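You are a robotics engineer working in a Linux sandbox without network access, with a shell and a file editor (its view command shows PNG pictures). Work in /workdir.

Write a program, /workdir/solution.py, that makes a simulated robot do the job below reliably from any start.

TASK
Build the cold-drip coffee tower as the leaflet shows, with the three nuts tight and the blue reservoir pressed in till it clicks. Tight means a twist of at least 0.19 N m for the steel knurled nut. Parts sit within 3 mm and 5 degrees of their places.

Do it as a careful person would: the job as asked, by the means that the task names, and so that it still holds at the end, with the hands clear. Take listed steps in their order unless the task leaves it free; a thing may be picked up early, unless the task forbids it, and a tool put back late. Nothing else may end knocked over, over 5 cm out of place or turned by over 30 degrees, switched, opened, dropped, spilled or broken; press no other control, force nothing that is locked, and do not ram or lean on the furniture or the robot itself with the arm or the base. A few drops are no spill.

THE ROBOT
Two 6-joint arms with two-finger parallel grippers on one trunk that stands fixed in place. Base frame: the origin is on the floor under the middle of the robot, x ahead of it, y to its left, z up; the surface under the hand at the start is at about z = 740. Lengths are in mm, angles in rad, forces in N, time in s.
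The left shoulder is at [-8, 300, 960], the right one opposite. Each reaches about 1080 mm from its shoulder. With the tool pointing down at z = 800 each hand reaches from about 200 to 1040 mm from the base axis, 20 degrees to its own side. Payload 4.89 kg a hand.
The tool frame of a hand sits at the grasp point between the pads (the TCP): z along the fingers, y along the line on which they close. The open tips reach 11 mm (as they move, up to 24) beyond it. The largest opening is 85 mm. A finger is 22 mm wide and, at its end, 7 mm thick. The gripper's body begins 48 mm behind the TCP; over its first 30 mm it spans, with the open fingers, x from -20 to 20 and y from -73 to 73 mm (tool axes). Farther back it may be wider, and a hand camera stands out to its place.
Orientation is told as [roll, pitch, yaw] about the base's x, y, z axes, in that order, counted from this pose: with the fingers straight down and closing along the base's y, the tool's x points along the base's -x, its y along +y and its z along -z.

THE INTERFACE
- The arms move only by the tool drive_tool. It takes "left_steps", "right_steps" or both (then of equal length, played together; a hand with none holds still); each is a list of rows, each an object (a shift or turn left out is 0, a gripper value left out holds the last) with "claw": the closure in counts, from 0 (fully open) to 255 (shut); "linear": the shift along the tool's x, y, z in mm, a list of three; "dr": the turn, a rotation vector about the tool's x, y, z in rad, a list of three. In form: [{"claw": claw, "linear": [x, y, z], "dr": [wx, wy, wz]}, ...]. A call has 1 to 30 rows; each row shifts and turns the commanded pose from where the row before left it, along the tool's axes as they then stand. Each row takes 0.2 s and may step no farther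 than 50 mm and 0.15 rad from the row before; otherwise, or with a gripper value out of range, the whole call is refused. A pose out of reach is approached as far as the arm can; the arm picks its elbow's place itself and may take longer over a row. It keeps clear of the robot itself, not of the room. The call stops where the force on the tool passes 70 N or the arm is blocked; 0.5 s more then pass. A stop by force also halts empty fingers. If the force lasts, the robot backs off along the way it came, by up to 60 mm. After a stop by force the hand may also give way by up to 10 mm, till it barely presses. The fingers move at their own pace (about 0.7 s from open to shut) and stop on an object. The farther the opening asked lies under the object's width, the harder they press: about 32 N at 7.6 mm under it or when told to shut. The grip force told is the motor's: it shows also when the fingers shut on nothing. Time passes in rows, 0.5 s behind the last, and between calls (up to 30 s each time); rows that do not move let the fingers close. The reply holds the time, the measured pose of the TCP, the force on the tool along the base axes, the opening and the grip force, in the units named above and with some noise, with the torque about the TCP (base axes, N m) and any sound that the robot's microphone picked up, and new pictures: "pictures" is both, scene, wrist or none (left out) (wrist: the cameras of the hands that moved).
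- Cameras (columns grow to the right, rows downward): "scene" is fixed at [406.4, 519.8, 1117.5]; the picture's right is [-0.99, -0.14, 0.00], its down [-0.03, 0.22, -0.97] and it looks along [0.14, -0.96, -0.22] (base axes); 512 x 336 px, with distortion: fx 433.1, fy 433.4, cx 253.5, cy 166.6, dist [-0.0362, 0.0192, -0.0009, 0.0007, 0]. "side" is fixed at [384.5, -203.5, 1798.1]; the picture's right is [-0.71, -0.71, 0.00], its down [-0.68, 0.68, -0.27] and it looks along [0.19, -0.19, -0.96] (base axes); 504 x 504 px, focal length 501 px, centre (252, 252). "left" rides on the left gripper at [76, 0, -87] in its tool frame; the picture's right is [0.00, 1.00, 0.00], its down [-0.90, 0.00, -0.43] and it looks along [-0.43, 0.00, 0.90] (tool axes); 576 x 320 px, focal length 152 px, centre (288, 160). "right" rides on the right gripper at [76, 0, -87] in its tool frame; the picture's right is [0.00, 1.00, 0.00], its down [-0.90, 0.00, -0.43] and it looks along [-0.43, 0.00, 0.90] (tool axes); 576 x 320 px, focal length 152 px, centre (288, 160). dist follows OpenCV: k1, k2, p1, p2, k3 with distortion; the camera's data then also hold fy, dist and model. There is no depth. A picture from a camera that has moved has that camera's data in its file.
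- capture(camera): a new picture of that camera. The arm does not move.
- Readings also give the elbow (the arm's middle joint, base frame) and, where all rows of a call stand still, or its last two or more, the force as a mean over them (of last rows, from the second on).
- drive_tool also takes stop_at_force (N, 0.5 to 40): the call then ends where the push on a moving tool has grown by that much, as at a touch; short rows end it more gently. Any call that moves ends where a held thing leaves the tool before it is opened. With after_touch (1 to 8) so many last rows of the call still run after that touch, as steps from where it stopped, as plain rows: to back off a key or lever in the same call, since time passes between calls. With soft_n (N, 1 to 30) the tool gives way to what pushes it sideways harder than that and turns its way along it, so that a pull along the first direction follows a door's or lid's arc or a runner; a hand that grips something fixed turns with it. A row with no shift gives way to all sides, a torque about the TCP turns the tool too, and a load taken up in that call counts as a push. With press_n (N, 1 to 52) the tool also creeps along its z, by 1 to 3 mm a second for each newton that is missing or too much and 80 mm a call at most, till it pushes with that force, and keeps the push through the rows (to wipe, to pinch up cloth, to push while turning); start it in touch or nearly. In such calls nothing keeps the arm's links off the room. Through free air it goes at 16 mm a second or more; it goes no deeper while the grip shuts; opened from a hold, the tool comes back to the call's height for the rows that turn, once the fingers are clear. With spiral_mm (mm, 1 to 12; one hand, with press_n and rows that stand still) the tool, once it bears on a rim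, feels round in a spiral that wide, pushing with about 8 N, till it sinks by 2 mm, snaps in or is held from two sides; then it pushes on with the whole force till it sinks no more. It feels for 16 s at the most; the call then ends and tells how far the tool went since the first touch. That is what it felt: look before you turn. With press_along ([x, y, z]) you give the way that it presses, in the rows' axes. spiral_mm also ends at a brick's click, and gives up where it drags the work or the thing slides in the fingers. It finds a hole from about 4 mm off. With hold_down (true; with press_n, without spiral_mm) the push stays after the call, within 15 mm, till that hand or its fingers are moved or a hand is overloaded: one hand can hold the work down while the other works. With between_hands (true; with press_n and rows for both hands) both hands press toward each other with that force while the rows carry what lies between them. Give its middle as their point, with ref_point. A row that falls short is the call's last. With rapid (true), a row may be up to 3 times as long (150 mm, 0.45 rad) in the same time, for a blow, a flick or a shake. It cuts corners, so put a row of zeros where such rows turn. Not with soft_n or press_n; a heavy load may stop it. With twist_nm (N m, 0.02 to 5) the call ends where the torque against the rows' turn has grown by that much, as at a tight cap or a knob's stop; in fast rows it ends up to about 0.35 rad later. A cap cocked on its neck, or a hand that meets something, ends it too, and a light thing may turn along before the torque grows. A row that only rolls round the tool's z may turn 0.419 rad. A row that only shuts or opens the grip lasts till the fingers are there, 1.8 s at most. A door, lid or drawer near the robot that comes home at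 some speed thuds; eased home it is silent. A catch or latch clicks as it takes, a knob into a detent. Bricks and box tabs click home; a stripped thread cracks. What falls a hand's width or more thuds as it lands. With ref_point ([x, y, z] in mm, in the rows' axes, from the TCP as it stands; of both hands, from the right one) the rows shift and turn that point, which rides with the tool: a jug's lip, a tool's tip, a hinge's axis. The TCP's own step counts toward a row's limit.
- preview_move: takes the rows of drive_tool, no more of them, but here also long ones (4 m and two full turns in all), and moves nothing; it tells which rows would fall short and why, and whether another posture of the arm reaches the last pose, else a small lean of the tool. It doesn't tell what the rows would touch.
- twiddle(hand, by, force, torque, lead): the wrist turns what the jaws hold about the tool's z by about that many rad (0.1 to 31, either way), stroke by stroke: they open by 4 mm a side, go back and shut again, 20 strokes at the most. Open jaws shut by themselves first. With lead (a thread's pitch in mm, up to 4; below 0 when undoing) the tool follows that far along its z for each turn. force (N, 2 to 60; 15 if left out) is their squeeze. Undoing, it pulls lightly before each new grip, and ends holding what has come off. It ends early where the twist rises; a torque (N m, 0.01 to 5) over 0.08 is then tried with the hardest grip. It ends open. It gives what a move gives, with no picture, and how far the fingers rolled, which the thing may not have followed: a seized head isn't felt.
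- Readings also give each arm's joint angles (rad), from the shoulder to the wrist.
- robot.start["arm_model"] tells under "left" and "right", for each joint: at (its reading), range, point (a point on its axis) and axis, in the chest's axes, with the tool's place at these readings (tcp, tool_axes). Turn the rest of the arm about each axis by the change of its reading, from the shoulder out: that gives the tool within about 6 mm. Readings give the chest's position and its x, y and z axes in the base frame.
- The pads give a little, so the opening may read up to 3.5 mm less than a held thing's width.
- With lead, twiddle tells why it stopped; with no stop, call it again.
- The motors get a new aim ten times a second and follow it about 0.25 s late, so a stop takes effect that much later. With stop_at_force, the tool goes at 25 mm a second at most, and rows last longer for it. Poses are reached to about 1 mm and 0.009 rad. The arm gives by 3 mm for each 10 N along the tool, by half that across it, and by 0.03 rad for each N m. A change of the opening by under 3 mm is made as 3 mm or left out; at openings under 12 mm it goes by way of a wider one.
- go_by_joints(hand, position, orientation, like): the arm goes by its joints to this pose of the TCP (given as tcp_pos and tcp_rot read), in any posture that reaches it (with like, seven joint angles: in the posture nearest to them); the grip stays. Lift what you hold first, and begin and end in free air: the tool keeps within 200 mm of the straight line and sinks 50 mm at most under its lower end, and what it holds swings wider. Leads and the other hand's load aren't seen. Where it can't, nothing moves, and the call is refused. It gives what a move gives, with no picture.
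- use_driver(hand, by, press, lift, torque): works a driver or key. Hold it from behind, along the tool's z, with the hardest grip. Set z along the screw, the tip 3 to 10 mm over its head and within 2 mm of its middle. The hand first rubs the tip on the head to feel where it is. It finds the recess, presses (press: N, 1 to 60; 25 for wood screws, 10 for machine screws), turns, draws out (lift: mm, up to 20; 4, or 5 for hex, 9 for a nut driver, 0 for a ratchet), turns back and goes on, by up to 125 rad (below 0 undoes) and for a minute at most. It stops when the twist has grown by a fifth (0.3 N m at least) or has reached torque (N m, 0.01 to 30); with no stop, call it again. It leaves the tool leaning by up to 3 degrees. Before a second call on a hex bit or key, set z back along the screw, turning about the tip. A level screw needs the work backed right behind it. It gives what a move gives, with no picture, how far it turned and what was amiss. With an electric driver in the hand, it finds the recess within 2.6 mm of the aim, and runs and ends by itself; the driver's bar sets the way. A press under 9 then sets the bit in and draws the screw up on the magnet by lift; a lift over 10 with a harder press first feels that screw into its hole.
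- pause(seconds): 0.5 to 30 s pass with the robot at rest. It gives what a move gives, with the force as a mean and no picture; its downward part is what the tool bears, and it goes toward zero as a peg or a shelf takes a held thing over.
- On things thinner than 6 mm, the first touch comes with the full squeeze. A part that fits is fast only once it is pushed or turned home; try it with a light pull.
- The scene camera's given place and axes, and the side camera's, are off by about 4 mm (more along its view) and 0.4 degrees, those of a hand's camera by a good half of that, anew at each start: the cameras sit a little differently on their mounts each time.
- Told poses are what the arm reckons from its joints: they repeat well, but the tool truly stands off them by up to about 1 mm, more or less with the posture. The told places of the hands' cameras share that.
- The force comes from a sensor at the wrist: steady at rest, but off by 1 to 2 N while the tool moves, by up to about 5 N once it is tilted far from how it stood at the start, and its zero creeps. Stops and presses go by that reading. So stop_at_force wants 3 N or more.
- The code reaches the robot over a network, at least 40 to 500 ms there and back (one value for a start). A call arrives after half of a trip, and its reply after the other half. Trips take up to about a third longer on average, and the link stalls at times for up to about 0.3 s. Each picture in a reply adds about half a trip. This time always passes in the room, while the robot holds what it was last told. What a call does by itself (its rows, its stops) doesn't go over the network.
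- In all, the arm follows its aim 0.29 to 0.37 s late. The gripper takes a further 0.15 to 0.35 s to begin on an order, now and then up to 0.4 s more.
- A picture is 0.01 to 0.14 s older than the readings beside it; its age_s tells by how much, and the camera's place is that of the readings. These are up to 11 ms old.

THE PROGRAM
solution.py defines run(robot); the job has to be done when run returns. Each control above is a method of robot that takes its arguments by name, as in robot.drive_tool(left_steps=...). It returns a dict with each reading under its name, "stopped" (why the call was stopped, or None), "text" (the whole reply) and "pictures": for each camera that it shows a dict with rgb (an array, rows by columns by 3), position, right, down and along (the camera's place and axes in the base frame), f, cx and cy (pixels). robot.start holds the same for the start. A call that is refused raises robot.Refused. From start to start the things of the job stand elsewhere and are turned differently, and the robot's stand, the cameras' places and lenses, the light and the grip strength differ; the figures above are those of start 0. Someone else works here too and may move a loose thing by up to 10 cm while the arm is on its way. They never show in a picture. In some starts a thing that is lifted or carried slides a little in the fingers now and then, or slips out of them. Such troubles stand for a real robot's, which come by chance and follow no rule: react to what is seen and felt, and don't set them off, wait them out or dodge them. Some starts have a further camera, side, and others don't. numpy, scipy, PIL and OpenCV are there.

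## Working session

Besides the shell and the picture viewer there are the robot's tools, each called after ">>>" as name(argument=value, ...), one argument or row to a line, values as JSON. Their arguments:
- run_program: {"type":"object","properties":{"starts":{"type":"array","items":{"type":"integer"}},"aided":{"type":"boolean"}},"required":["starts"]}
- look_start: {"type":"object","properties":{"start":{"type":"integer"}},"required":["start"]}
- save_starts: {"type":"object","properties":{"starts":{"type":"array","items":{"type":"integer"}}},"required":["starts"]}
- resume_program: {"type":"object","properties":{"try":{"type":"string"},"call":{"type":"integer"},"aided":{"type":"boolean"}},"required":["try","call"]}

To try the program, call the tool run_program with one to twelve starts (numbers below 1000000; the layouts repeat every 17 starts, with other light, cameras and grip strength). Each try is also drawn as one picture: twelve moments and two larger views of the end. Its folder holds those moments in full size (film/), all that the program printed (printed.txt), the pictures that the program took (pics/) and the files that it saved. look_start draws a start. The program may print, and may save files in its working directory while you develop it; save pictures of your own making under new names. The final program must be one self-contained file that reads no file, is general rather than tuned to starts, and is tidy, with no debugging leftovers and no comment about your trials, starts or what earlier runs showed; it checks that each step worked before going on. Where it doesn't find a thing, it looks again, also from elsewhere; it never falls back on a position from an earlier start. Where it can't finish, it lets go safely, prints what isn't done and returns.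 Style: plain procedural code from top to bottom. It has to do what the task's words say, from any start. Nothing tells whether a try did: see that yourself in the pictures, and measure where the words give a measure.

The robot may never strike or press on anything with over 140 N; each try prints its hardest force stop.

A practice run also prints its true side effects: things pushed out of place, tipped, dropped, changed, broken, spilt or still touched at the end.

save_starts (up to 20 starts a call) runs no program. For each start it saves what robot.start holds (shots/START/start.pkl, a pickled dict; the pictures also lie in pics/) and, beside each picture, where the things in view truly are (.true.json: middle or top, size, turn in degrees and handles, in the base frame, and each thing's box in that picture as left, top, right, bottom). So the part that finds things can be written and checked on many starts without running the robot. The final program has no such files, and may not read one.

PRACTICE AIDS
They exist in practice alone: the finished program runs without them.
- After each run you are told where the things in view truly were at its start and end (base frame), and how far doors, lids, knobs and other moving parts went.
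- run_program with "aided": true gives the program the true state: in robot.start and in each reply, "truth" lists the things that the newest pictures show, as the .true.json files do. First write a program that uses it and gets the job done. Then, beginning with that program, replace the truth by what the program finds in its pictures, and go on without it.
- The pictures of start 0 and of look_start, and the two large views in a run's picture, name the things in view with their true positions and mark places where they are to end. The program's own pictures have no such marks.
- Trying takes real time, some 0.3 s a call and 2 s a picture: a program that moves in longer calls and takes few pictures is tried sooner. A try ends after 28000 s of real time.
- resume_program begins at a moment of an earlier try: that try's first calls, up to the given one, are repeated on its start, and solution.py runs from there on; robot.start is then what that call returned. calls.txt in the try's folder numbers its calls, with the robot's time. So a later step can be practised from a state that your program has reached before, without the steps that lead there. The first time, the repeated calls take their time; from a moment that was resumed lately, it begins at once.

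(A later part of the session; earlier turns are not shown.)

```bash
cd /workdir && cat src/60_act.py
```

```text
# ---------------------------------------------------------------- taking and putting

def feel_to(job, goal, step, limit, rest=0):
    """Moves toward the goal till the tool meets something; tells whether it did."""
    stopped = drive(job, rows_through(job["aim"], line(job["aim"], goal, step)) + [{}] * rest, stop_at_force=limit)
    note("  feel", np.round(here(job)[:3, 3] - goal[:3, 3], 1), force(job), stopped[:14]) if stopped else None  # dev
    check_grip(job)
    return bool(stopped)


def has_lost_grip(job):
    return job["held"] is not None and not -5.0 < gap(job) - job["held"]["grip"]["width"] < 2.5


def check_grip(job):
    if has_lost_grip(job):
        raise Trouble(f"the {job['held']['kind']} is not between the fingers")


def confirm(job, thing, views):
    """Checks that the newest view shows a thing where it was thought to be; gives the small motion by which it is off."""
    kind, pose, screens = thing["kind"], thing["pose"], screens_of(job, thing)
    resting = at_rest(kind, pose) is not None
    freedom = np.diag([0.7, 0.7, 0.4, 0, 0, 0.01] if resting else [1, 1, 1, 0.02, 0.02, 0.02])
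    near, score = fit(views[-1:], kind, pose, freedom, screens, (3, 2, 2))
    far, far_score = fit(views[-1:], kind, pose, freedom * ([6, 6, 1, 1, 1, 6] if resting else 6), screens, (7, 5, 3, 2))
    match = colour_match(views[-1:], kind, near, screens)
    note(f"  confirm {score:.2f} {far_score:.2f} {match:.2f}", np.round(near[:3, 3] - pose[:3, 3], 1), *[np.round(far[:3, 3] - pose[:3, 3], 1)] * int(far_score > score + 0.05))  # dev
    if score + 0.5 * match < 0.72 * job["sharpness"] or (far_score > score + 0.14 and differs(kind, near, far) > 3.5):
        raise Trouble(f"the {kind} is not where it was")
    return fit(views, kind, pose, freedom, screens, (3, 2, 2))[0] @ np.linalg.inv(pose)


def check_way_up(job, thing, views):
    """A squat part looks much the same either way up, so that is checked from close by."""
    kind, pose = thing["kind"], thing["pose"]
    if kind in SQUAT and abs(pose[2, 2]) > 0.999:
        fits = [fit(views, kind, guess, SLIDING, screens_of(job, thing), (4, 3, 2)) for guess in (pose, upended(kind, pose))]
        note("  way up", round(pose[2, 2]), *[f"{score:.2f}" for _, score in fits])  # dev
        if fits[1][1] > fits[0][1] + (-0.04 if kind == "nut" and pose[2, 2] > 0 else 0.06):
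            thing["pose"], job["unsure"] = fits[1][0], None
            raise Trouble(f"the {kind} stands the other way up")


def pinched(kind, in_tool):
    """A thing's pose in the tool once the pads have centred it and turned it flat against themselves."""
    if kind in STEPS:
        middle, axis = middle_of(kind, in_tool), unit(in_tool[:3, 2] * [1, 0, 1])
    else:
        middle, axis = carry(in_tool, [45, 0, 6]), unit(in_tool[:3, 2] * [1, 0, 1])
    side = np.array([0, np.sign(in_tool[1, 1]), 0])
    axes = np.stack([np.cross(side, axis), side, axis], 1)
    return frame(middle * [1, 0, 1] - axes @ carry(np.linalg.inv(in_tool), middle), axes)


def reach_for(job, thing, grip, hold):
    """Brings the open fingers round a thing, looking at it twice on the way; gives the motion by which it was off."""
    kind, tool = thing["kind"], hold["pose"] @ grip["tool"]
    outside = shifted(tool, -hold["back"] * tool[:3, 2])
    travel(job, shifted(outside, hold["rise"] * UP), rest=2, opening=hold["opening"])
    views = [look(job)]
    if feel_to(job, shifted(confirm(job, thing, views) @ outside, (25 if hold["back"] else 45) * UP), 5, 6):
        raise Trouble(f"something is in the way to the {kind}")
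    views.append(look(job))
    check_way_up(job, thing, views)
    motion = confirm(job, thing, views)
    thing["pose"] = motion @ thing["pose"]
    if any(feel_to(job, motion @ goal, 4, 5) for goal in [outside] * bool(hold["back"]) + [tool]):
        if apart(here(job), motion @ tool)[0] > 2.5:
            raise Trouble(f"the fingers met something at the {kind}")
        move(job, shifted(here(job), 1.2 * UP))
    return motion


def pick_up(job, thing, grip, hold):
    kind, motion = thing["kind"], reach_for(job, thing, grip, hold)
    before = here(job)
    drive(job, [{"claw": 255}])
    in_tool = pinched(kind, np.linalg.inv(before) @ motion @ hold["pose"])
    thing.update(grip=grip, taken=dict(hold, tool=before), gripped=in_tool, in_tool=in_tool)
    job["held"] = thing
    note(f"  grip gap {gap(job):.1f} of {grip['width']}", force(job))  # dev
    check_grip(job)
    if feel_to(job, nudged(job, 10 * UP), 2.5, 15):
        move(job, before)
        let_go(job, hold["opening"])
        raise Trouble(f"the {kind} does not come free")
    dev_drop(job, hold)  # dev
    move(job, nudged(job, (hold["rise"] - 9) * UP), 14, rest=2)
    see_in_hand(job, [look(job)], 1.0)


def between_pads(held, tool):
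    return carry(tool, [0, 0, finger_tip(held["grip"]["width"]) - 8])


def held_poses(held, tool, views, doubt):
    """The poses that a held thing may have, fitted to the views: as last seen, as first gripped, then slid, swung and upended."""
    kind, pose, (x, y, z) = held["kind"], tool @ held["in_tool"], tool[:3, :3].T
    pads = between_pads(held, tool)

    def fitted(guess, shift, angle, reaches, slide=np.zeros(3)):
        lever = pads - middle_of(kind, guess)
        freedom = [np.r_[way, 0, 0, 0] for way in (shift * x, 0.15 * y, shift * z, slide)] \
            + [np.r_[np.cross(lever, axis), axis] for axis in (angle * y, 0.002 * x, 0.002 * z)]
        return fit(views, kind, guess, np.array(freedom), (), reaches)

    swing = 0.015 if kind == "sleeve" else 0.005
    yield fitted(pose, 0.6 * doubt, swing * doubt, (3, 2, 2))
    yield fitted(tool @ held["gripped"], 0.6 * doubt, swing * doubt, (3, 2, 2))
    for way in [-UP] + [sign * pose[:3, 2] for sign in (-1, 1) if pose[2, 2] < 0.9]:
        way = unit(way - y * (way @ y))
        for length in range(2, 33, 3):
            yield fitted(shifted(pose, length * way), 0.5, 1.5 * swing, (3, 2, 2), 1.5 * way)
    for angle in (-0.3, -0.18, -0.08, 0, 0.08, 0.18, 0.3):
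        yield fitted(frame(pads, turn(angle * y)) @ shifted(pose, -pads), 0.7, 0.04, (4, 3, 2))
    if kind in SQUAT:
        yield fitted(upended(kind, pose), 0.7, swing, (3, 2, 2))


def unlikeliness(held, pads, known, pose):
    """How much has to speak for a held thing having shifted from a known pose to this one; its weight mostly takes it down."""
    kind, (distance, angle) = held["kind"], apart(frame(pads), pose @ np.linalg.inv(known) @ frame(pads))
    way = middle_of(kind, pose) - middle_of(kind, known)
    stood = abs((held["taken"]["tool"] @ held["gripped"])[2, 2]) > 0.995
    return 0.055 + 0.003 * min(distance, 30) + 0.25 * min(angle, 0.35) * (kind != "plate") + 0.1 * (stood and unit(way)[2] > -0.6)


def see_in_hand(job, views, doubt=0.4):
    """Corrects how the held thing sits between the fingers."""
    check_grip(job)
    held, tool = job["held"], here(job)
    kind, pads, views = held["kind"], between_pads(held, tool), [dict(view, pose=tool @ job["mount"]) for view in views]
    poses, scores = zip(*held_poses(held, tool, views, doubt))
    if MADE_OF[kind] not in PALE:
        scores = [score + 0.3 * colour_match(views, kind, pose, []) for pose, score in zip(poses, scores)]
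    shown = np.array([in_sight(views[-1], outline(kind, pose, views[-1]["pose"][:3, 3])[0], []).sum() for pose in poses])
    evidence = shown * (np.array(scores) - 0.55 * max(scores)) / (shown[0] + 30)
    evidence[1:] -= [0.02] + [min(unlikeliness(held, pads, known, pose) for known in poses[:2]) for pose in poses[2:]]
    best = np.argmax(evidence)
    note(f"  in hand {scores[0]:.2f}", np.round(poses[0][:3, 3] - (tool @ held["in_tool"])[:3, 3], 1), *[f"-> #{best} +{evidence[best] - evidence[0]:.2f} {np.round(poses[best][:3, 3] - poses[0][:3, 3], 1)} a{apart(poses[best], poses[0])[1]:.2f}"] * int(best > 0))  # dev
    held["in_tool"] = np.linalg.inv(tool) @ poses[best]


def tool_for(job, pose):
    """The pose of the tool that brings the held thing to this pose, as it now sits in the fingers."""
    held = job["held"]
    tool = pose @ np.linalg.inv(held["in_tool"])
    room = room_for(way_out(tool, 0, 60), held["grip"]["width"] + WIDER_TO_LET_GO, surroundings(job, [held], True))
    if room.min() < LEAST_ROOM - 2:
        raise Trouble(f"the {held['kind']} has shifted so that the hand has no room")
    return tool


def seen_seat(job, step, views):
    """The seat where these views show it, which makes up for what the arm is off by in this posture."""
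    motion, score = fit_tower(job, views, 1.2, 0.01, (4, 3, 2))
    mouth = carry(seat_of(job, step), step["entry"] * UP)
    seen = carry(motion, mouth)
    if score < 0.65 * job["sharpness"] or np.linalg.norm(seen - mouth) > 3.5:
        return None
    receiver = receiver_of(job, step)
    if receiver["kind"] != "tower":
        guess, screens = motion @ receiver["pose"], solids_for(thing for thing in built(job) if thing is not receiver)
        pose, score = fit([past_load(job, view) for view in views], receiver["kind"], guess, np.diag([0.7, 0.7, 0.4, 0, 0, 0]), screens, (3, 2))
        note(f"  receiver {score:.2f}", np.round(pose[:3, 3] - guess[:3, 3], 1))  # dev
        seen += pose[:3, 3] - guess[:3, 3]
    shift_tower(job, motion)
    return frame(seen - step["entry"] * UP, tower_pose(job)[:3, :3])


def rise_clear(job, limit=None, also=()):
    """Goes straight up till the fingers are free to open and shut; with a force limit, it tells whether it got stuck."""
    balls = carried_balls(job) if job["held"] else np.concatenate([hand_balls(85), hand_balls(40), hand_balls(0)])
    column = [nudged(job, height * UP) for height in range(0, 300, 10)]
    rooms = clearance(column, balls, solids_of(job) + list(also))
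    top = column[np.argmax(rooms >= min(12, rooms.max()))] if rooms.max() > 0 else column[0]
    return feel_to(job, top, 5, limit) if limit else move(job, top, 12)


def let_go(job, opening, back=0):
    held = job["held"]
    held["pose"] = here(job) @ held["in_tool"]
    job["held"] = None
    set_opening(job, opening)
    if back:
        feel_to(job, nudged(job, -back * here(job)[:3, 2]), 5, 10)
    note(f"  opened {gap(job):.1f}", force(job))  # dev
    feel_to(job, nudged(job, 20 * UP), 4, 10)


def held_at(job):
    """Where the foot of the held thing is."""
    return (here(job) @ job["held"]["in_tool"])[:3, 3]


def aim_for(job, foot):
    """The commanded pose that takes the foot of the held thing to this point, without a turn."""
    return frame(foot - held_at(job) + here(job)[:3, 3], job["aim"][:3, :3])


def explains_heights(offsets, landings):
    """How well each place of the hole explains the heights of the landings, on a flat rim or on one with a bevel."""
    distances = np.linalg.norm((offsets[..., None, :] - landings)[..., :2], axis=-1)
    misses = [np.array(landings)[:, 2] - slope * np.minimum(distances, 2.4) for slope in (0, 1.1)]
    return sum(np.prod((1 + (miss - miss.mean(-1, keepdims=True)) ** 2) ** -2.5, -1) for miss in misses)


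def enter(job, step, seat):
    """Lowers the held thing past the rim that takes it; each landing on the rim rules out the places round it."""
    held, mouth, sink = job["held"], carry(seat, step["entry"] * UP), min(step["entry"] / 2, 4.0)
    offsets, landings = floor_grid((-8, -8), (8.1, 8.1), 0.25) * [1, 1, 0], []
    along_view = unit((mouth - (here(job) @ CAMERA)[:3, 3]) * [1, 1, 0])
    belief = (1 + (offsets @ along_view / 3.0) ** 2 + (offsets @ np.cross(UP, along_view) / 1.6) ** 2) ** -2.5
    for attempt in range(24):
        hope = belief * explains_heights(offsets, landings) if landings else belief
        offset = offsets.reshape(-1, 3)[np.argmax(gaussian_filter(hope, 2.5))]
        follow(job, [aim_for(job, [*(mouth + offset)[:2], held_at(job)[2]])])
        touched = feel_to(job, aim_for(job, mouth + offset - (sink + 1.5) * UP), 0.8, step["poke"])
        landed = held_at(job) - mouth
        note("  poke", np.round([landed @ along_view, landed @ np.cross(UP, along_view), landed[2]], 1))  # dev
        if not touched or landed[2] < -sink:
            return
        landings.append(landed)
        for place, doubt in ((landed * [1, 1, 0], 0.85), (offset, 0.4)):
            belief *= 1 - doubt * np.exp(-(np.linalg.norm(offsets - place, axis=-1) / 0.9) ** 4)
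        if landed[2] > 3:
            felt, landings = np.linalg.inv(here(job)) @ shifted(here(job) @ held["in_tool"], -landed[2] * UP), []
            held.update(gripped=felt, in_tool=felt)
        move(job, nudged(job, max(3.5 - landed[2], 3.5) * UP), rest=1)
        if attempt % 4 == 3 or landed[2] > 3:
            see_in_hand(job, [look(job)], 0.2)
    raise Trouble(f"the {held['kind']} finds no way in")


def lower_to(job, step, seat, unloaded):
    """Lowers the held thing bit by bit till it rests; it gives way to pushes from the side, and is wiggled where it catches."""
    wiggles, caught = 0, None
    while wiggles < 26:
        left = held_at(job)[2] - seat[2, 3]
        quick = left > 7 and not wiggles
        touched = feel_to(job, nudged(job, -(min(left - 4, 25) if quick else min(left + 6, 12)) * UP), 3 if quick else 1, 4.5, rest=2)
        if touched:
            drive(job, [{}] * 2)
        push, now = (force(job) - unloaded) * [1, 1, 0], held_at(job)[2] - seat[2, 3]
        note(f"  down {now:.1f}" + "T" * touched, *[np.round(push[:2], 1)] * int(np.linalg.norm(push) > 0.8))  # dev
        near_enough = 2.5 if wiggles < 4 else 40 if step["kind"] == "sleeve" else min(step["entry"] - 3, 12)
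        if now < -5 or (touched and now < near_enough and np.linalg.norm(push) < 2.5):
            return
        if not touched or not wiggles or now < caught[1] - 2:
            wiggles, caught = 0, (job["aim"], now)
        if np.linalg.norm(push) > 0.8:
            move(job, nudged(job, unit(push) * min(0.35 * np.linalg.norm(push), 1.2)))
            caught = (job["aim"], now)
        if touched:
            wiggles += 1
            foot, side = held_at(job), spun(frame(), 137 * wiggles)[:3, 0] * (0.5 + 0.035 * wiggles)
            twist = turn((0.006 + 0.0004 * wiggles) * (wiggles % 3 - 1) * (wiggles > 3) * (step["kind"] == "plate") * UP)
            follow(job, [nudged(job, 2 * UP), frame(foot + side + 2 * UP, twist) @ shifted(caught[0], -foot)])
    raise Trouble(f"the {step['kind']} does not go down")


def aside(job, tool):
    """A pose beside this one from which much of the tower shows past the hand and its load."""
    poses = [shifted(tool, 60 * way + height * UP) for way in ring(0) for height in (0, 30)]
    view, counts = past_load(job, job["view"]), []
    for pose, room in zip(poses, clearance(poses, carried_balls(job), solids_of(job))):
        eye = pose @ job["mount"]
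        points = outline("tower", tower_pose(job), eye[:3, 3])[0]
        counts.append((room > 13) * in_sight(dict(view, pose=eye), points, []).sum() / np.linalg.norm(eye[:3, 3] - points.mean(0)))
    return poses[np.argmax(counts)] if max(counts) else tool


def hover(job, step, hold):
    """Brings the held thing over its seat, and gives the pose in which it is to be let go, as that is seen from there."""
    placing = frame(step["fall"] * UP) @ hold["turned"]
    for _ in range(2):
        travel(job, aside(job, shifted(tool_for(job, seat_of(job, step) @ placing), hold["rise"] * UP)), rest=2)
        views = [look(job)]
        see_in_hand(job, views)
        seat = seen_seat(job, step, views)
        if seat is not None:
            tool = tool_for(job, seat @ placing)
            travel(job, shifted(tool, hold["rise"] * UP))
            if feel_to(job, shifted(tool, (step["entry"] - step["fall"] + 14) * UP), 5, 6, rest=2):
                raise Trouble("something is in the way to the seat")
            views.append(look(job))
            see_in_hand(job, views)
            seat = seen_seat(job, step, views)
        if seat is not None:
            return seat @ placing
        rise_clear(job)
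        measure_tower(job)
    raise Trouble("the tower is not seen where it should be")


def insert(job, step, hold):
    """Carries the held thing to its seat on the tower and lowers it till it rests there."""
    goal = hover(job, step, hold)
    seat, tool = shifted(goal, -step["fall"] * UP), tool_for(job, goal)
    if step["kind"] == "nut" and tool[2, 2] > -0.995:
        raise Trouble("the nut is askew in the fingers")
    move(job, shifted(tool, (held_at(job)[2] - goal[2, 3]) * UP), rest=3)
    unloaded = force(job)
    enter(job, step, seat)
    if step["fall"]:
        feel_to(job, nudged(job, (goal[2, 3] - held_at(job)[2]) * UP), 3, 5)
    else:
        lower_to(job, step, seat, unloaded)
    note("  seat", np.round(held_at(job) - seat[:3, 3], 1))  # dev


def twiddle(job, by, **options):
    """Turns the held nut by about this angle; tells why that was stopped, if it was."""
    job["reply"] = job["robot"].twiddle(hand="right", by=by, force=15, lead=np.copysign(1.25, by), **options)
    job["aim"] = here(job)
    note("  twiddle", np.round(here(job)[:3, 3], 1), job["reply"]["stopped"], job["reply"].get("fingers rolled"), job["reply"].get("heard"), gap(job))  # dev
    return job["reply"]["stopped"]


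def screw_down(job):
    """Runs the nut down its thread till it is tight; one that binds early is taken off again."""
    rolled, stopped = 0.0, None
    while not stopped and rolled < 60:
        stopped = twiddle(job, 31, torque=NUT_TORQUE)
        rolled += max(abs(job["reply"]["fingers rolled"]), 1)
    if stopped and "torque asked" in stopped and rolled > 25:
        return
    while stopped and rolled > -10 and not twiddle(job, -31):
        rolled -= max(abs(job["reply"]["fingers rolled"]), 1)
    drive(job, [{"claw": 255}])
    raise Trouble("the nut does not screw down")


def press_home(job):
    """Presses the reservoir into the dripper till it is heard to snap in."""
    down = (here(job)[:3, :3].T @ -UP).tolist()
    for options in ({"press_n": 32}, {"press_n": 36, "spiral_mm": 3}, {"press_n": 45}):
        if "snap" in job["heard"] or "click" in job["heard"]:
            return
        drive(job, [{}] * 10, press_along=down, **options)
        job["aim"] = here(job)
        note("  press", np.round(here(job)[:3, 3], 1), job["reply"]["stopped"], force(job), job["heard"])  # dev
    if "snap" not in job["heard"] and "click" not in job["heard"]:
        raise Trouble("the reservoir does not click in")
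```

```bash
cd /workdir && cat src/70_run.py; cat rp.py; cat dev_hooks.py dev_main.py; cat mk
```

```text
# ---------------------------------------------------------------- the job

FASTENINGS = {"nut": screw_down, "reservoir": press_home}


def set_down(job, hold):
    held = job["held"]
    travel(job, shifted(hold["pose"] @ np.linalg.inv(held["in_tool"]), hold["rise"] * UP), rest=2)
    see_in_hand(job, [look(job)])
    tool = tool_for(job, hold["pose"])
    if not feel_to(job, shifted(tool, 6 * UP), 5, 5):
        feel_to(job, shifted(tool, -6 * UP), 1.0, 3.5)
    let_go(job, hold["opening"], hold["back"])
    rise_clear(job)
    held.update(pose=hold["pose"], inspected=abs(hold["pose"][2, 2]) > 0.999)


def push_free(job, thing):
    """Shoves a thing that cannot be gripped where it is."""
    start, end = plan_push(job, thing)
    note("push", thing["kind"], np.round(start[:3, 3]), np.round(end[:3, 3] - start[:3, 3]), np.round(start[:3, 2], 2))  # dev
    travel(job, shifted(start, rise_to_safety(start, hand_balls(0)) * UP), opening=0)
    if not feel_to(job, start, 5, 5):
        feel_to(job, end, 3, 8)
        feel_to(job, between(job["aim"], start, 0.1), 3, 8)
    rise_clear(job, 10)


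def free_hand(job):
    """Brings the hand up out of trouble, and puts down what it still holds."""
    held = job["held"]
    if has_lost_grip(job):
        job.update(held=None, unsure=held_at(job))
        forget(job, [held])
        set_opening(job, held["grip"]["width"] + WIDER_TO_LET_GO)
    if rise_clear(job, 12) and job["held"]:
        let_go(job, held["grip"]["width"] + WIDER_TO_LET_GO)
        forget(job, [held])
        rise_clear(job, 12)
    if job["held"]:
        world, grip = surroundings(job, [held]), dict(held["grip"], tool=np.linalg.inv(held["in_tool"]))
        holds = (best_hold(held["kind"], pose, grip, WIDER_TO_TAKE, world) for pose in parking_poses(job, held))
        set_down(job, next(filter(None, holds), dict(held["taken"], pose=held["taken"]["tool"] @ held["in_tool"])))


def home_of(job, step):
    """Where a step's part ends up."""
    return shifted(seat_of(job, step), (NUT_HOME - step["height"]) * UP * (step["kind"] == "nut"))


def seek_on_tower(job, step, views):
    """Seeks a step's part at its place and above it; gives it as a fitted thing or a loose one, or else None.

    It has to show about as well as the tower does, or somewhat less if it was felt to sit or lies behind glass."""
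    kind, home = step["kind"], home_of(job, step)
    part, screens = {"kind": kind, "pose": home, "placed": True}, screens_of(job, {"kind": kind})
    motion, tower_score = max((fit_tower(dict(job, things=job["things"] + added), views, 1.5, 0.01, (4, 3, 2))
                               for added in ([part], [])), key=lambda result: result[1])
    fits = []
    for height in np.arange(0, step["entry"] + 15, 6):
        guess = shifted(motion @ home, height * UP)
        pose, score = fit(views, kind, guess, np.diag([1, 1, 1.5, 0.03, 0.03, 0.005]), screens, (4, 3, 2))
        fits.append((pose, score + 0.5 * colour_match(views, kind, pose, screens)))
    pose, score = max(fits, key=lambda result: result[1] + 0.06 * (result is fits[0]))
    note(f"  seen {fits[0][1]:.2f} rest {max(s for _, s in fits[1:]):.2f}", np.round(pose[:3, 3] - (motion @ home)[:3, 3], 1), round(differs(kind, pose, motion @ home), 1))  # dev
    yardstick = max(tower_score, 0.6 * job["sharpness"])
    if differs(kind, pose, motion @ home) < 3.5 and (job["fastened"] or kind not in FASTENINGS):
        if score < yardstick * (0.7 if job["fastened"] else 0.8 if kind == "filter" else 1.0):
            return None
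        shift_tower(job, motion)
        note("  seated", true_offset(job, dict(part, pose=home_of(job, step))))  # dev
        return dict(part, pose=home_of(job, step))
    return {"kind": kind, "pose": pose, "score": score, "inspected": True} if score > 1.1 * yardstick else None


def look_again(job, step):
    """Looks where something went wrong; tells whether the step's part has ended up in its place all the same."""
    kind, spot = step["kind"], job["unsure"]
    if np.linalg.norm((spot - tower_pose(job)[:3, 3])[:2]) < 110:
        views = measure_tower(job)
        part = kind in missing(job) and seek_on_tower(job, step, views + look_around(job, middle_of(kind, home_of(job, step)), 3))
        if part:
            job["things"].append(part)
            return "placed" in part
    search_near(job, spot)
    return False


def fit_part(job, step, plan):
    """Takes the held part to its seat, fastens it and lets go; tells whether it is then seen there."""
    thing, seat = job["held"], seat_of(job, step)
    job.update(heard="", unsure=seat[:3, 3], fastened=False)
    insert(job, step, plan["put"])
    if step["kind"] in FASTENINGS:
        FASTENINGS[step["kind"]](job)
    job["fastened"] = True
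    forget(job, [thing])
    let_go(job, max(plan["put"]["opening"], gap(job)))
    rise_clear(job, also=solids_at(step["kind"], home_of(job, step)))
    set_opening(job, 85)
    part = seek_on_tower(job, step, [look(job)]) or {}
    job["things"] += [part] * ("placed" in part)
    return "placed" in part


def make_move(job, step):
    """Makes the next move toward a step; tells whether the step is done."""
    kind = step["kind"]
    if not any(thing["kind"] == kind for thing in loose_parts(job)):
        find_missing(job, [kind])
    if not any(thing["kind"] == kind for thing in loose_parts(job)):
        job["unsure"] = seat_of(job, step)[:3, 3]
        raise Trouble(f"no {kind} is to be found")
    thing, plan, final = choose_move(job, step)
    job["unsure"] = middle_of(thing["kind"], thing["pose"])
    if not thing.get("inspected") and (not plan or thing["score"] < GOOD_MATCH or thing["pose"][2, 2] < 0.999):
        return False
    if not plan:
        job["failed"].clear()
        push_free(job, thing)
        return False
    note(thing["kind"], "final" if final else "park", plan["grip"]["lean"], f"{plan['take']['room']:.0f}/{plan['put']['room']:.0f}", np.round(thing["pose"][:3, 3]), f"tilt {np.degrees(np.arccos(min(thing['pose'][2, 2], 1))):.0f} t={job['reply']['time']:.0f}")  # dev
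    job["failed"].append((thing["kind"], plan["grip"]["lean"]))
    pick_up(job, thing, plan["grip"], plan["take"])
    job["failed"].clear()
    if final:
        return fit_part(job, step, plan)
    set_down(job, plan["put"])
    job["unsure"] = None
    return False


def do_step(job, step):
    """Works at a step till it is seen to be done. After each trouble it looks again, after every third at the whole bench."""
    job.update(unsure=None, fastened=False, failed=[])
    troubles, upset = 0, False
    if step["kind"] == "plate":
        measure_tower(job)
    for _ in range(24):
        try:
            if upset:
                free_hand(job)
            if upset and troubles % 3 == 0:
                survey(job)
            upset = False
            if job["unsure"] is not None and look_again(job, step):
                return
            job["unsure"] = None
            if make_move(job, step):
                return
        except (Trouble, ValueError, job["robot"].Refused) as trouble:
            print(f"{step['kind']}: {trouble}")
            dev_trouble(job)  # dev
            troubles, upset = troubles + 1, True
            if troubles > 9:
                break
    raise Trouble(f"the {step['kind']} could not be fitted")


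def move_left_hand_aside(robot):
    start = tool_pose(robot.start, "left")
    raised = frame([*start[:2, 3], max(start[2, 3], 1100)], start[:3, :3])
    rows = rows_through(start, line(start, raised, 45) + line(raised, frame([450, 250, 1300], start[:3, :3]), 45))
    for first in range(0, len(rows), 30):
        robot.drive_tool(left_steps=rows[first:first + 30])


def run(robot):
    job = {"robot": robot, "reply": robot.start, "aim": tool_pose(robot.start), "things": [], "held": None, "heard": ""}
    done = 0
    try:
        move_left_hand_aside(robot)
        first_survey(job)
        find_missing(job, KIT)
        for step in LEAFLET:
            do_step(job, step)
            done += 1
        print("The tower is built.")
    except (Trouble, ValueError, robot.Refused) as trouble:
        print(f"Giving up: {trouble}. Not fitted: {', '.join(step['kind'] for step in LEAFLET[done:])}.")
    try:
        if job["things"]:
            free_hand(job)
            travel(job, frame(job["home"] + [-110, -160, 300], tool_axes(0, 0)))
    except (Trouble, ValueError, robot.Refused) as trouble:
        print(f"The hand could not be cleared: {trouble}")
from viz import *
def load(run,n):
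    d=pickle.load(open(f'/workdir/runs/{run}/p{n:03d}.pkl','rb'));j=d['state']
    if int(run[:3])<18 and 'mat' in j: j['mat']=(j['mat']+4)*np.exp([.175,.186,.179])-4
    j.setdefault('sharpness',.6);j['held']=j['things'][d['held']] if d['held'] is not None else None
    if j['held']: j['held']['pose']=d['tool']@j['held']['in_tool']
    d['view']=L.view_of(j,d['pic'],d['gap']);d['job']=j
    return d
def crop(view,things,box=(168,60,408,260),k=2.6,gain=1.5,screens=True):
    x0,y0,x1,y1=box;im=cv2.convertScaleAbs(cv2.resize(view['rgb'][y0:y1,x0:x1,::-1].copy(),None,fx=k,fy=k,interpolation=cv2.INTER_CUBIC),alpha=gain)
    for t in things:
        P=L.outline(t['kind'],t['pose'],view['pose'][:3,3])[0];P=P[L.in_sight(view,P,L.solids_for([o for o in things if o is not t]))]
        for q in (L.project(view,P)-[x0,y0]+.5)*k-.5: cv2.circle(im,(int(q[0]*8),int(q[1]*8)),6,(0,255,0),-1,cv2.LINE_AA,3)
    return im
def show(run,ns,cols=2,**k):
    ims=[]
    for n in ns:
        d=load(run,n);ims.append(crop(d['view'],[t for t in d['job']['things']],**k));cv2.putText(ims[-1],str(n),(3,14),0,.5,(255,255,0),1)
    sheet(ims,cols)
if __name__=='__main__': show(sys.argv[1],list(map(int,sys.argv[2:])))


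import pickle as _pk, os as _os
_DEV={'log':None,'n':0}
def note(*a):
    if _DEV['log']: print(*a,file=_DEV['log'],flush=True)
def describe(job):
    return ' '.join(f"{t['kind'][:3]}{t['score']:.2f}"+(f"t{np.degrees(np.arccos(min(t['pose'][2,2],1))):.0f}" if t['pose'][2,2]<.999 else '') for t in job['things'] if not t.get('placed'))
def extra(job):
    return ' | '.join(l for l in job['reply']['text'].split('\n') if not any(w in l for w in ('tcp','left_','elbow','chest','joint','_force','time')))
def true_offset(job,thing):
    T=[t for t in getattr(job['robot'],'truth',[]) if thing['kind'] in t['name'].replace('reservoir cover','cover')]
    if not T: return ''
    t=min(T,key=lambda t:np.linalg.norm(np.r_[t['centre'][:2],t['foot_top_z'][0]]-thing['pose'][:3,3]))
    return f"TRUE {np.round(np.r_[t['centre'][:2],t['foot_top_z'][0]]-thing['pose'][:3,3],1)} t{t['tilt']}"
def dev_trouble(job):
    import sys,traceback
    if isinstance(sys.exc_info()[1],ValueError): note('VALUEERROR',traceback.format_exc()[-900:])
    _DEV['troubles']=_DEV.get('troubles',0)+1
    if _DEV['troubles']>_DEV.get('most',14) or job['reply']['time']>_DEV.get('until',3300): raise SystemExit('dev abort')
def dev_drop(job,hold):
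    if _DEV.get('drop'): _DEV['drop'](job,hold)


class _Spy:
    def __init__(s,r): s.r=r;s.start=r.start;s.Refused=r.Refused;s.calls=0;s.truth={}
    def __getattr__(s,n):
        f=getattr(s.r,n)
        def g(**k):
            s.calls+=1;o=f(**k)
            if 'truth' in o: s.truth=o['truth']
            return o
        return g
def _state(job):
    return _pk.loads(_pk.dumps({k:([{a:b for a,b in t.items() if a!='all'} for t in v] if k=='things' else v) for k,v in job.items() if k not in('robot','reply','held','view')}))
_run,_snap,_do=run,snap,do_step
_PICS=[]
def snap(job):
    p=_snap(job);h=job['held']
    _pk.dump(dict(pic=p,tool=here(job),gap=gap(job),state=_state(job),held=[t is h for t in job['things']].index(True) if h else None,truth=job['robot'].truth,call=job['robot'].calls),open(f"p{_DEV['n']:03d}.pkl",'wb'));_DEV['n']+=1
    if len(job['things'])>1: note(f"  pic {_DEV['n']-1}")
    return p
def do_step(job,step):
    i=[s is step for s in LEAFLET].index(True)
    _pk.dump(_state(job),open(f'state{i}.pkl','wb'));note(f"== step {i} call {job['robot'].calls}")
    _do(job,step)
def run(robot):
    try: _run2(robot)
    except BaseException as e:
        import traceback;note('CRASH',traceback.format_exc()[-900:]);print('CRASH',repr(e)[:150])
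def _run2(robot):
    np.set_printoptions(precision=3,suppress=True,linewidth=200)
    _DEV['log']=open('log.txt','w');spy=_Spy(robot)
    cfg=eval(open('/workdir/resume.txt').read() or 'None') if _os.path.exists('/workdir/resume.txt') else None
    import builtins
    global print
    def print(*a,**k):
        builtins.print(*a,**k)
        if 'file' not in k: builtins.print('!!',*a,file=_DEV['log'],flush=True)
    if not cfg: return _run(spy)
    folder,first,last,calls=cfg;spy.calls=calls
    job=_pk.load(open(f'/workdir/runs/{folder}/state{first}.pkl','rb'));job.update(robot=spy,reply=robot.start,held=None);job.setdefault("aim",here(job));job.setdefault("heard","")
    for step in LEAFLET[first:last+1]: do_step(job,step)
#!/bin/bash
# usage: ./mk [dev_main.py] -> solution.py (with dev lines); ./mk final -> clean
cd /workdir; cat src/*.py dev_hooks.py > lib.py
if [ "$1" = final ]; then cat src/*.py | grep -v '  # dev$' > solution.py
elif [ -n "$1" ]; then cat lib.py "$1" > solution.py; else cp lib.py solution.py; fi
python3 -m py_compile solution.py
```

```bash
cd /workdir && python rp.py 020_start39 13 16 17 20 && cat runs/020_start39/calls.txt | sed -n 20,70p | cut -c1-200
```

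```text
20 32.1 s drive_tool
21 32.5 s capture
22 35.2 s drive_tool
23 35.6 s capture
24 65.9 s drive_tool
25 69.0 s drive_tool
26 69.5 s capture
27 73.6 s drive_tool
28 74.0 s capture
29 77.6 s drive_tool
30 79.9 s drive_tool
31 81.8 s drive_tool
32 84.9 s drive_tool
33 85.2 s capture
34 89.2 s drive_tool
35 89.5 s capture
36 91.2 s drive_tool
37 95.5 s drive_tool
38 95.8 s capture
39 100.0 s drive_tool
40 100.4 s capture
41 104.8 s drive_tool
42 105.1 s capture
43 111.5 s drive_tool
44 111.8 s capture
45 113.4 s drive_tool
46 115.6 s drive_tool
47 116.0 s capture
48 122.2 s drive_tool
49 122.6 s capture
50 127.3 s drive_tool
51 127.8 s capture
52 130.2 s drive_tool
53 135.3 s drive_tool
54 137.4 s drive_tool
55 138.7 s drive_tool
56 140.6 s drive_tool
57 143.5 s drive_tool
58 143.9 s capture
59 150.3 s drive_tool
60 150.7 s capture
61 156.3 s drive_tool
62 156.7 s capture
63 164.3 s drive_tool
64 165.6 s drive_tool
65 166.9 s drive_tool
66 171.2 s drive_tool
67 171.6 s capture
68 173.8 s drive_tool
69 174.2 s capture
70 176.4 s drive_tool
```

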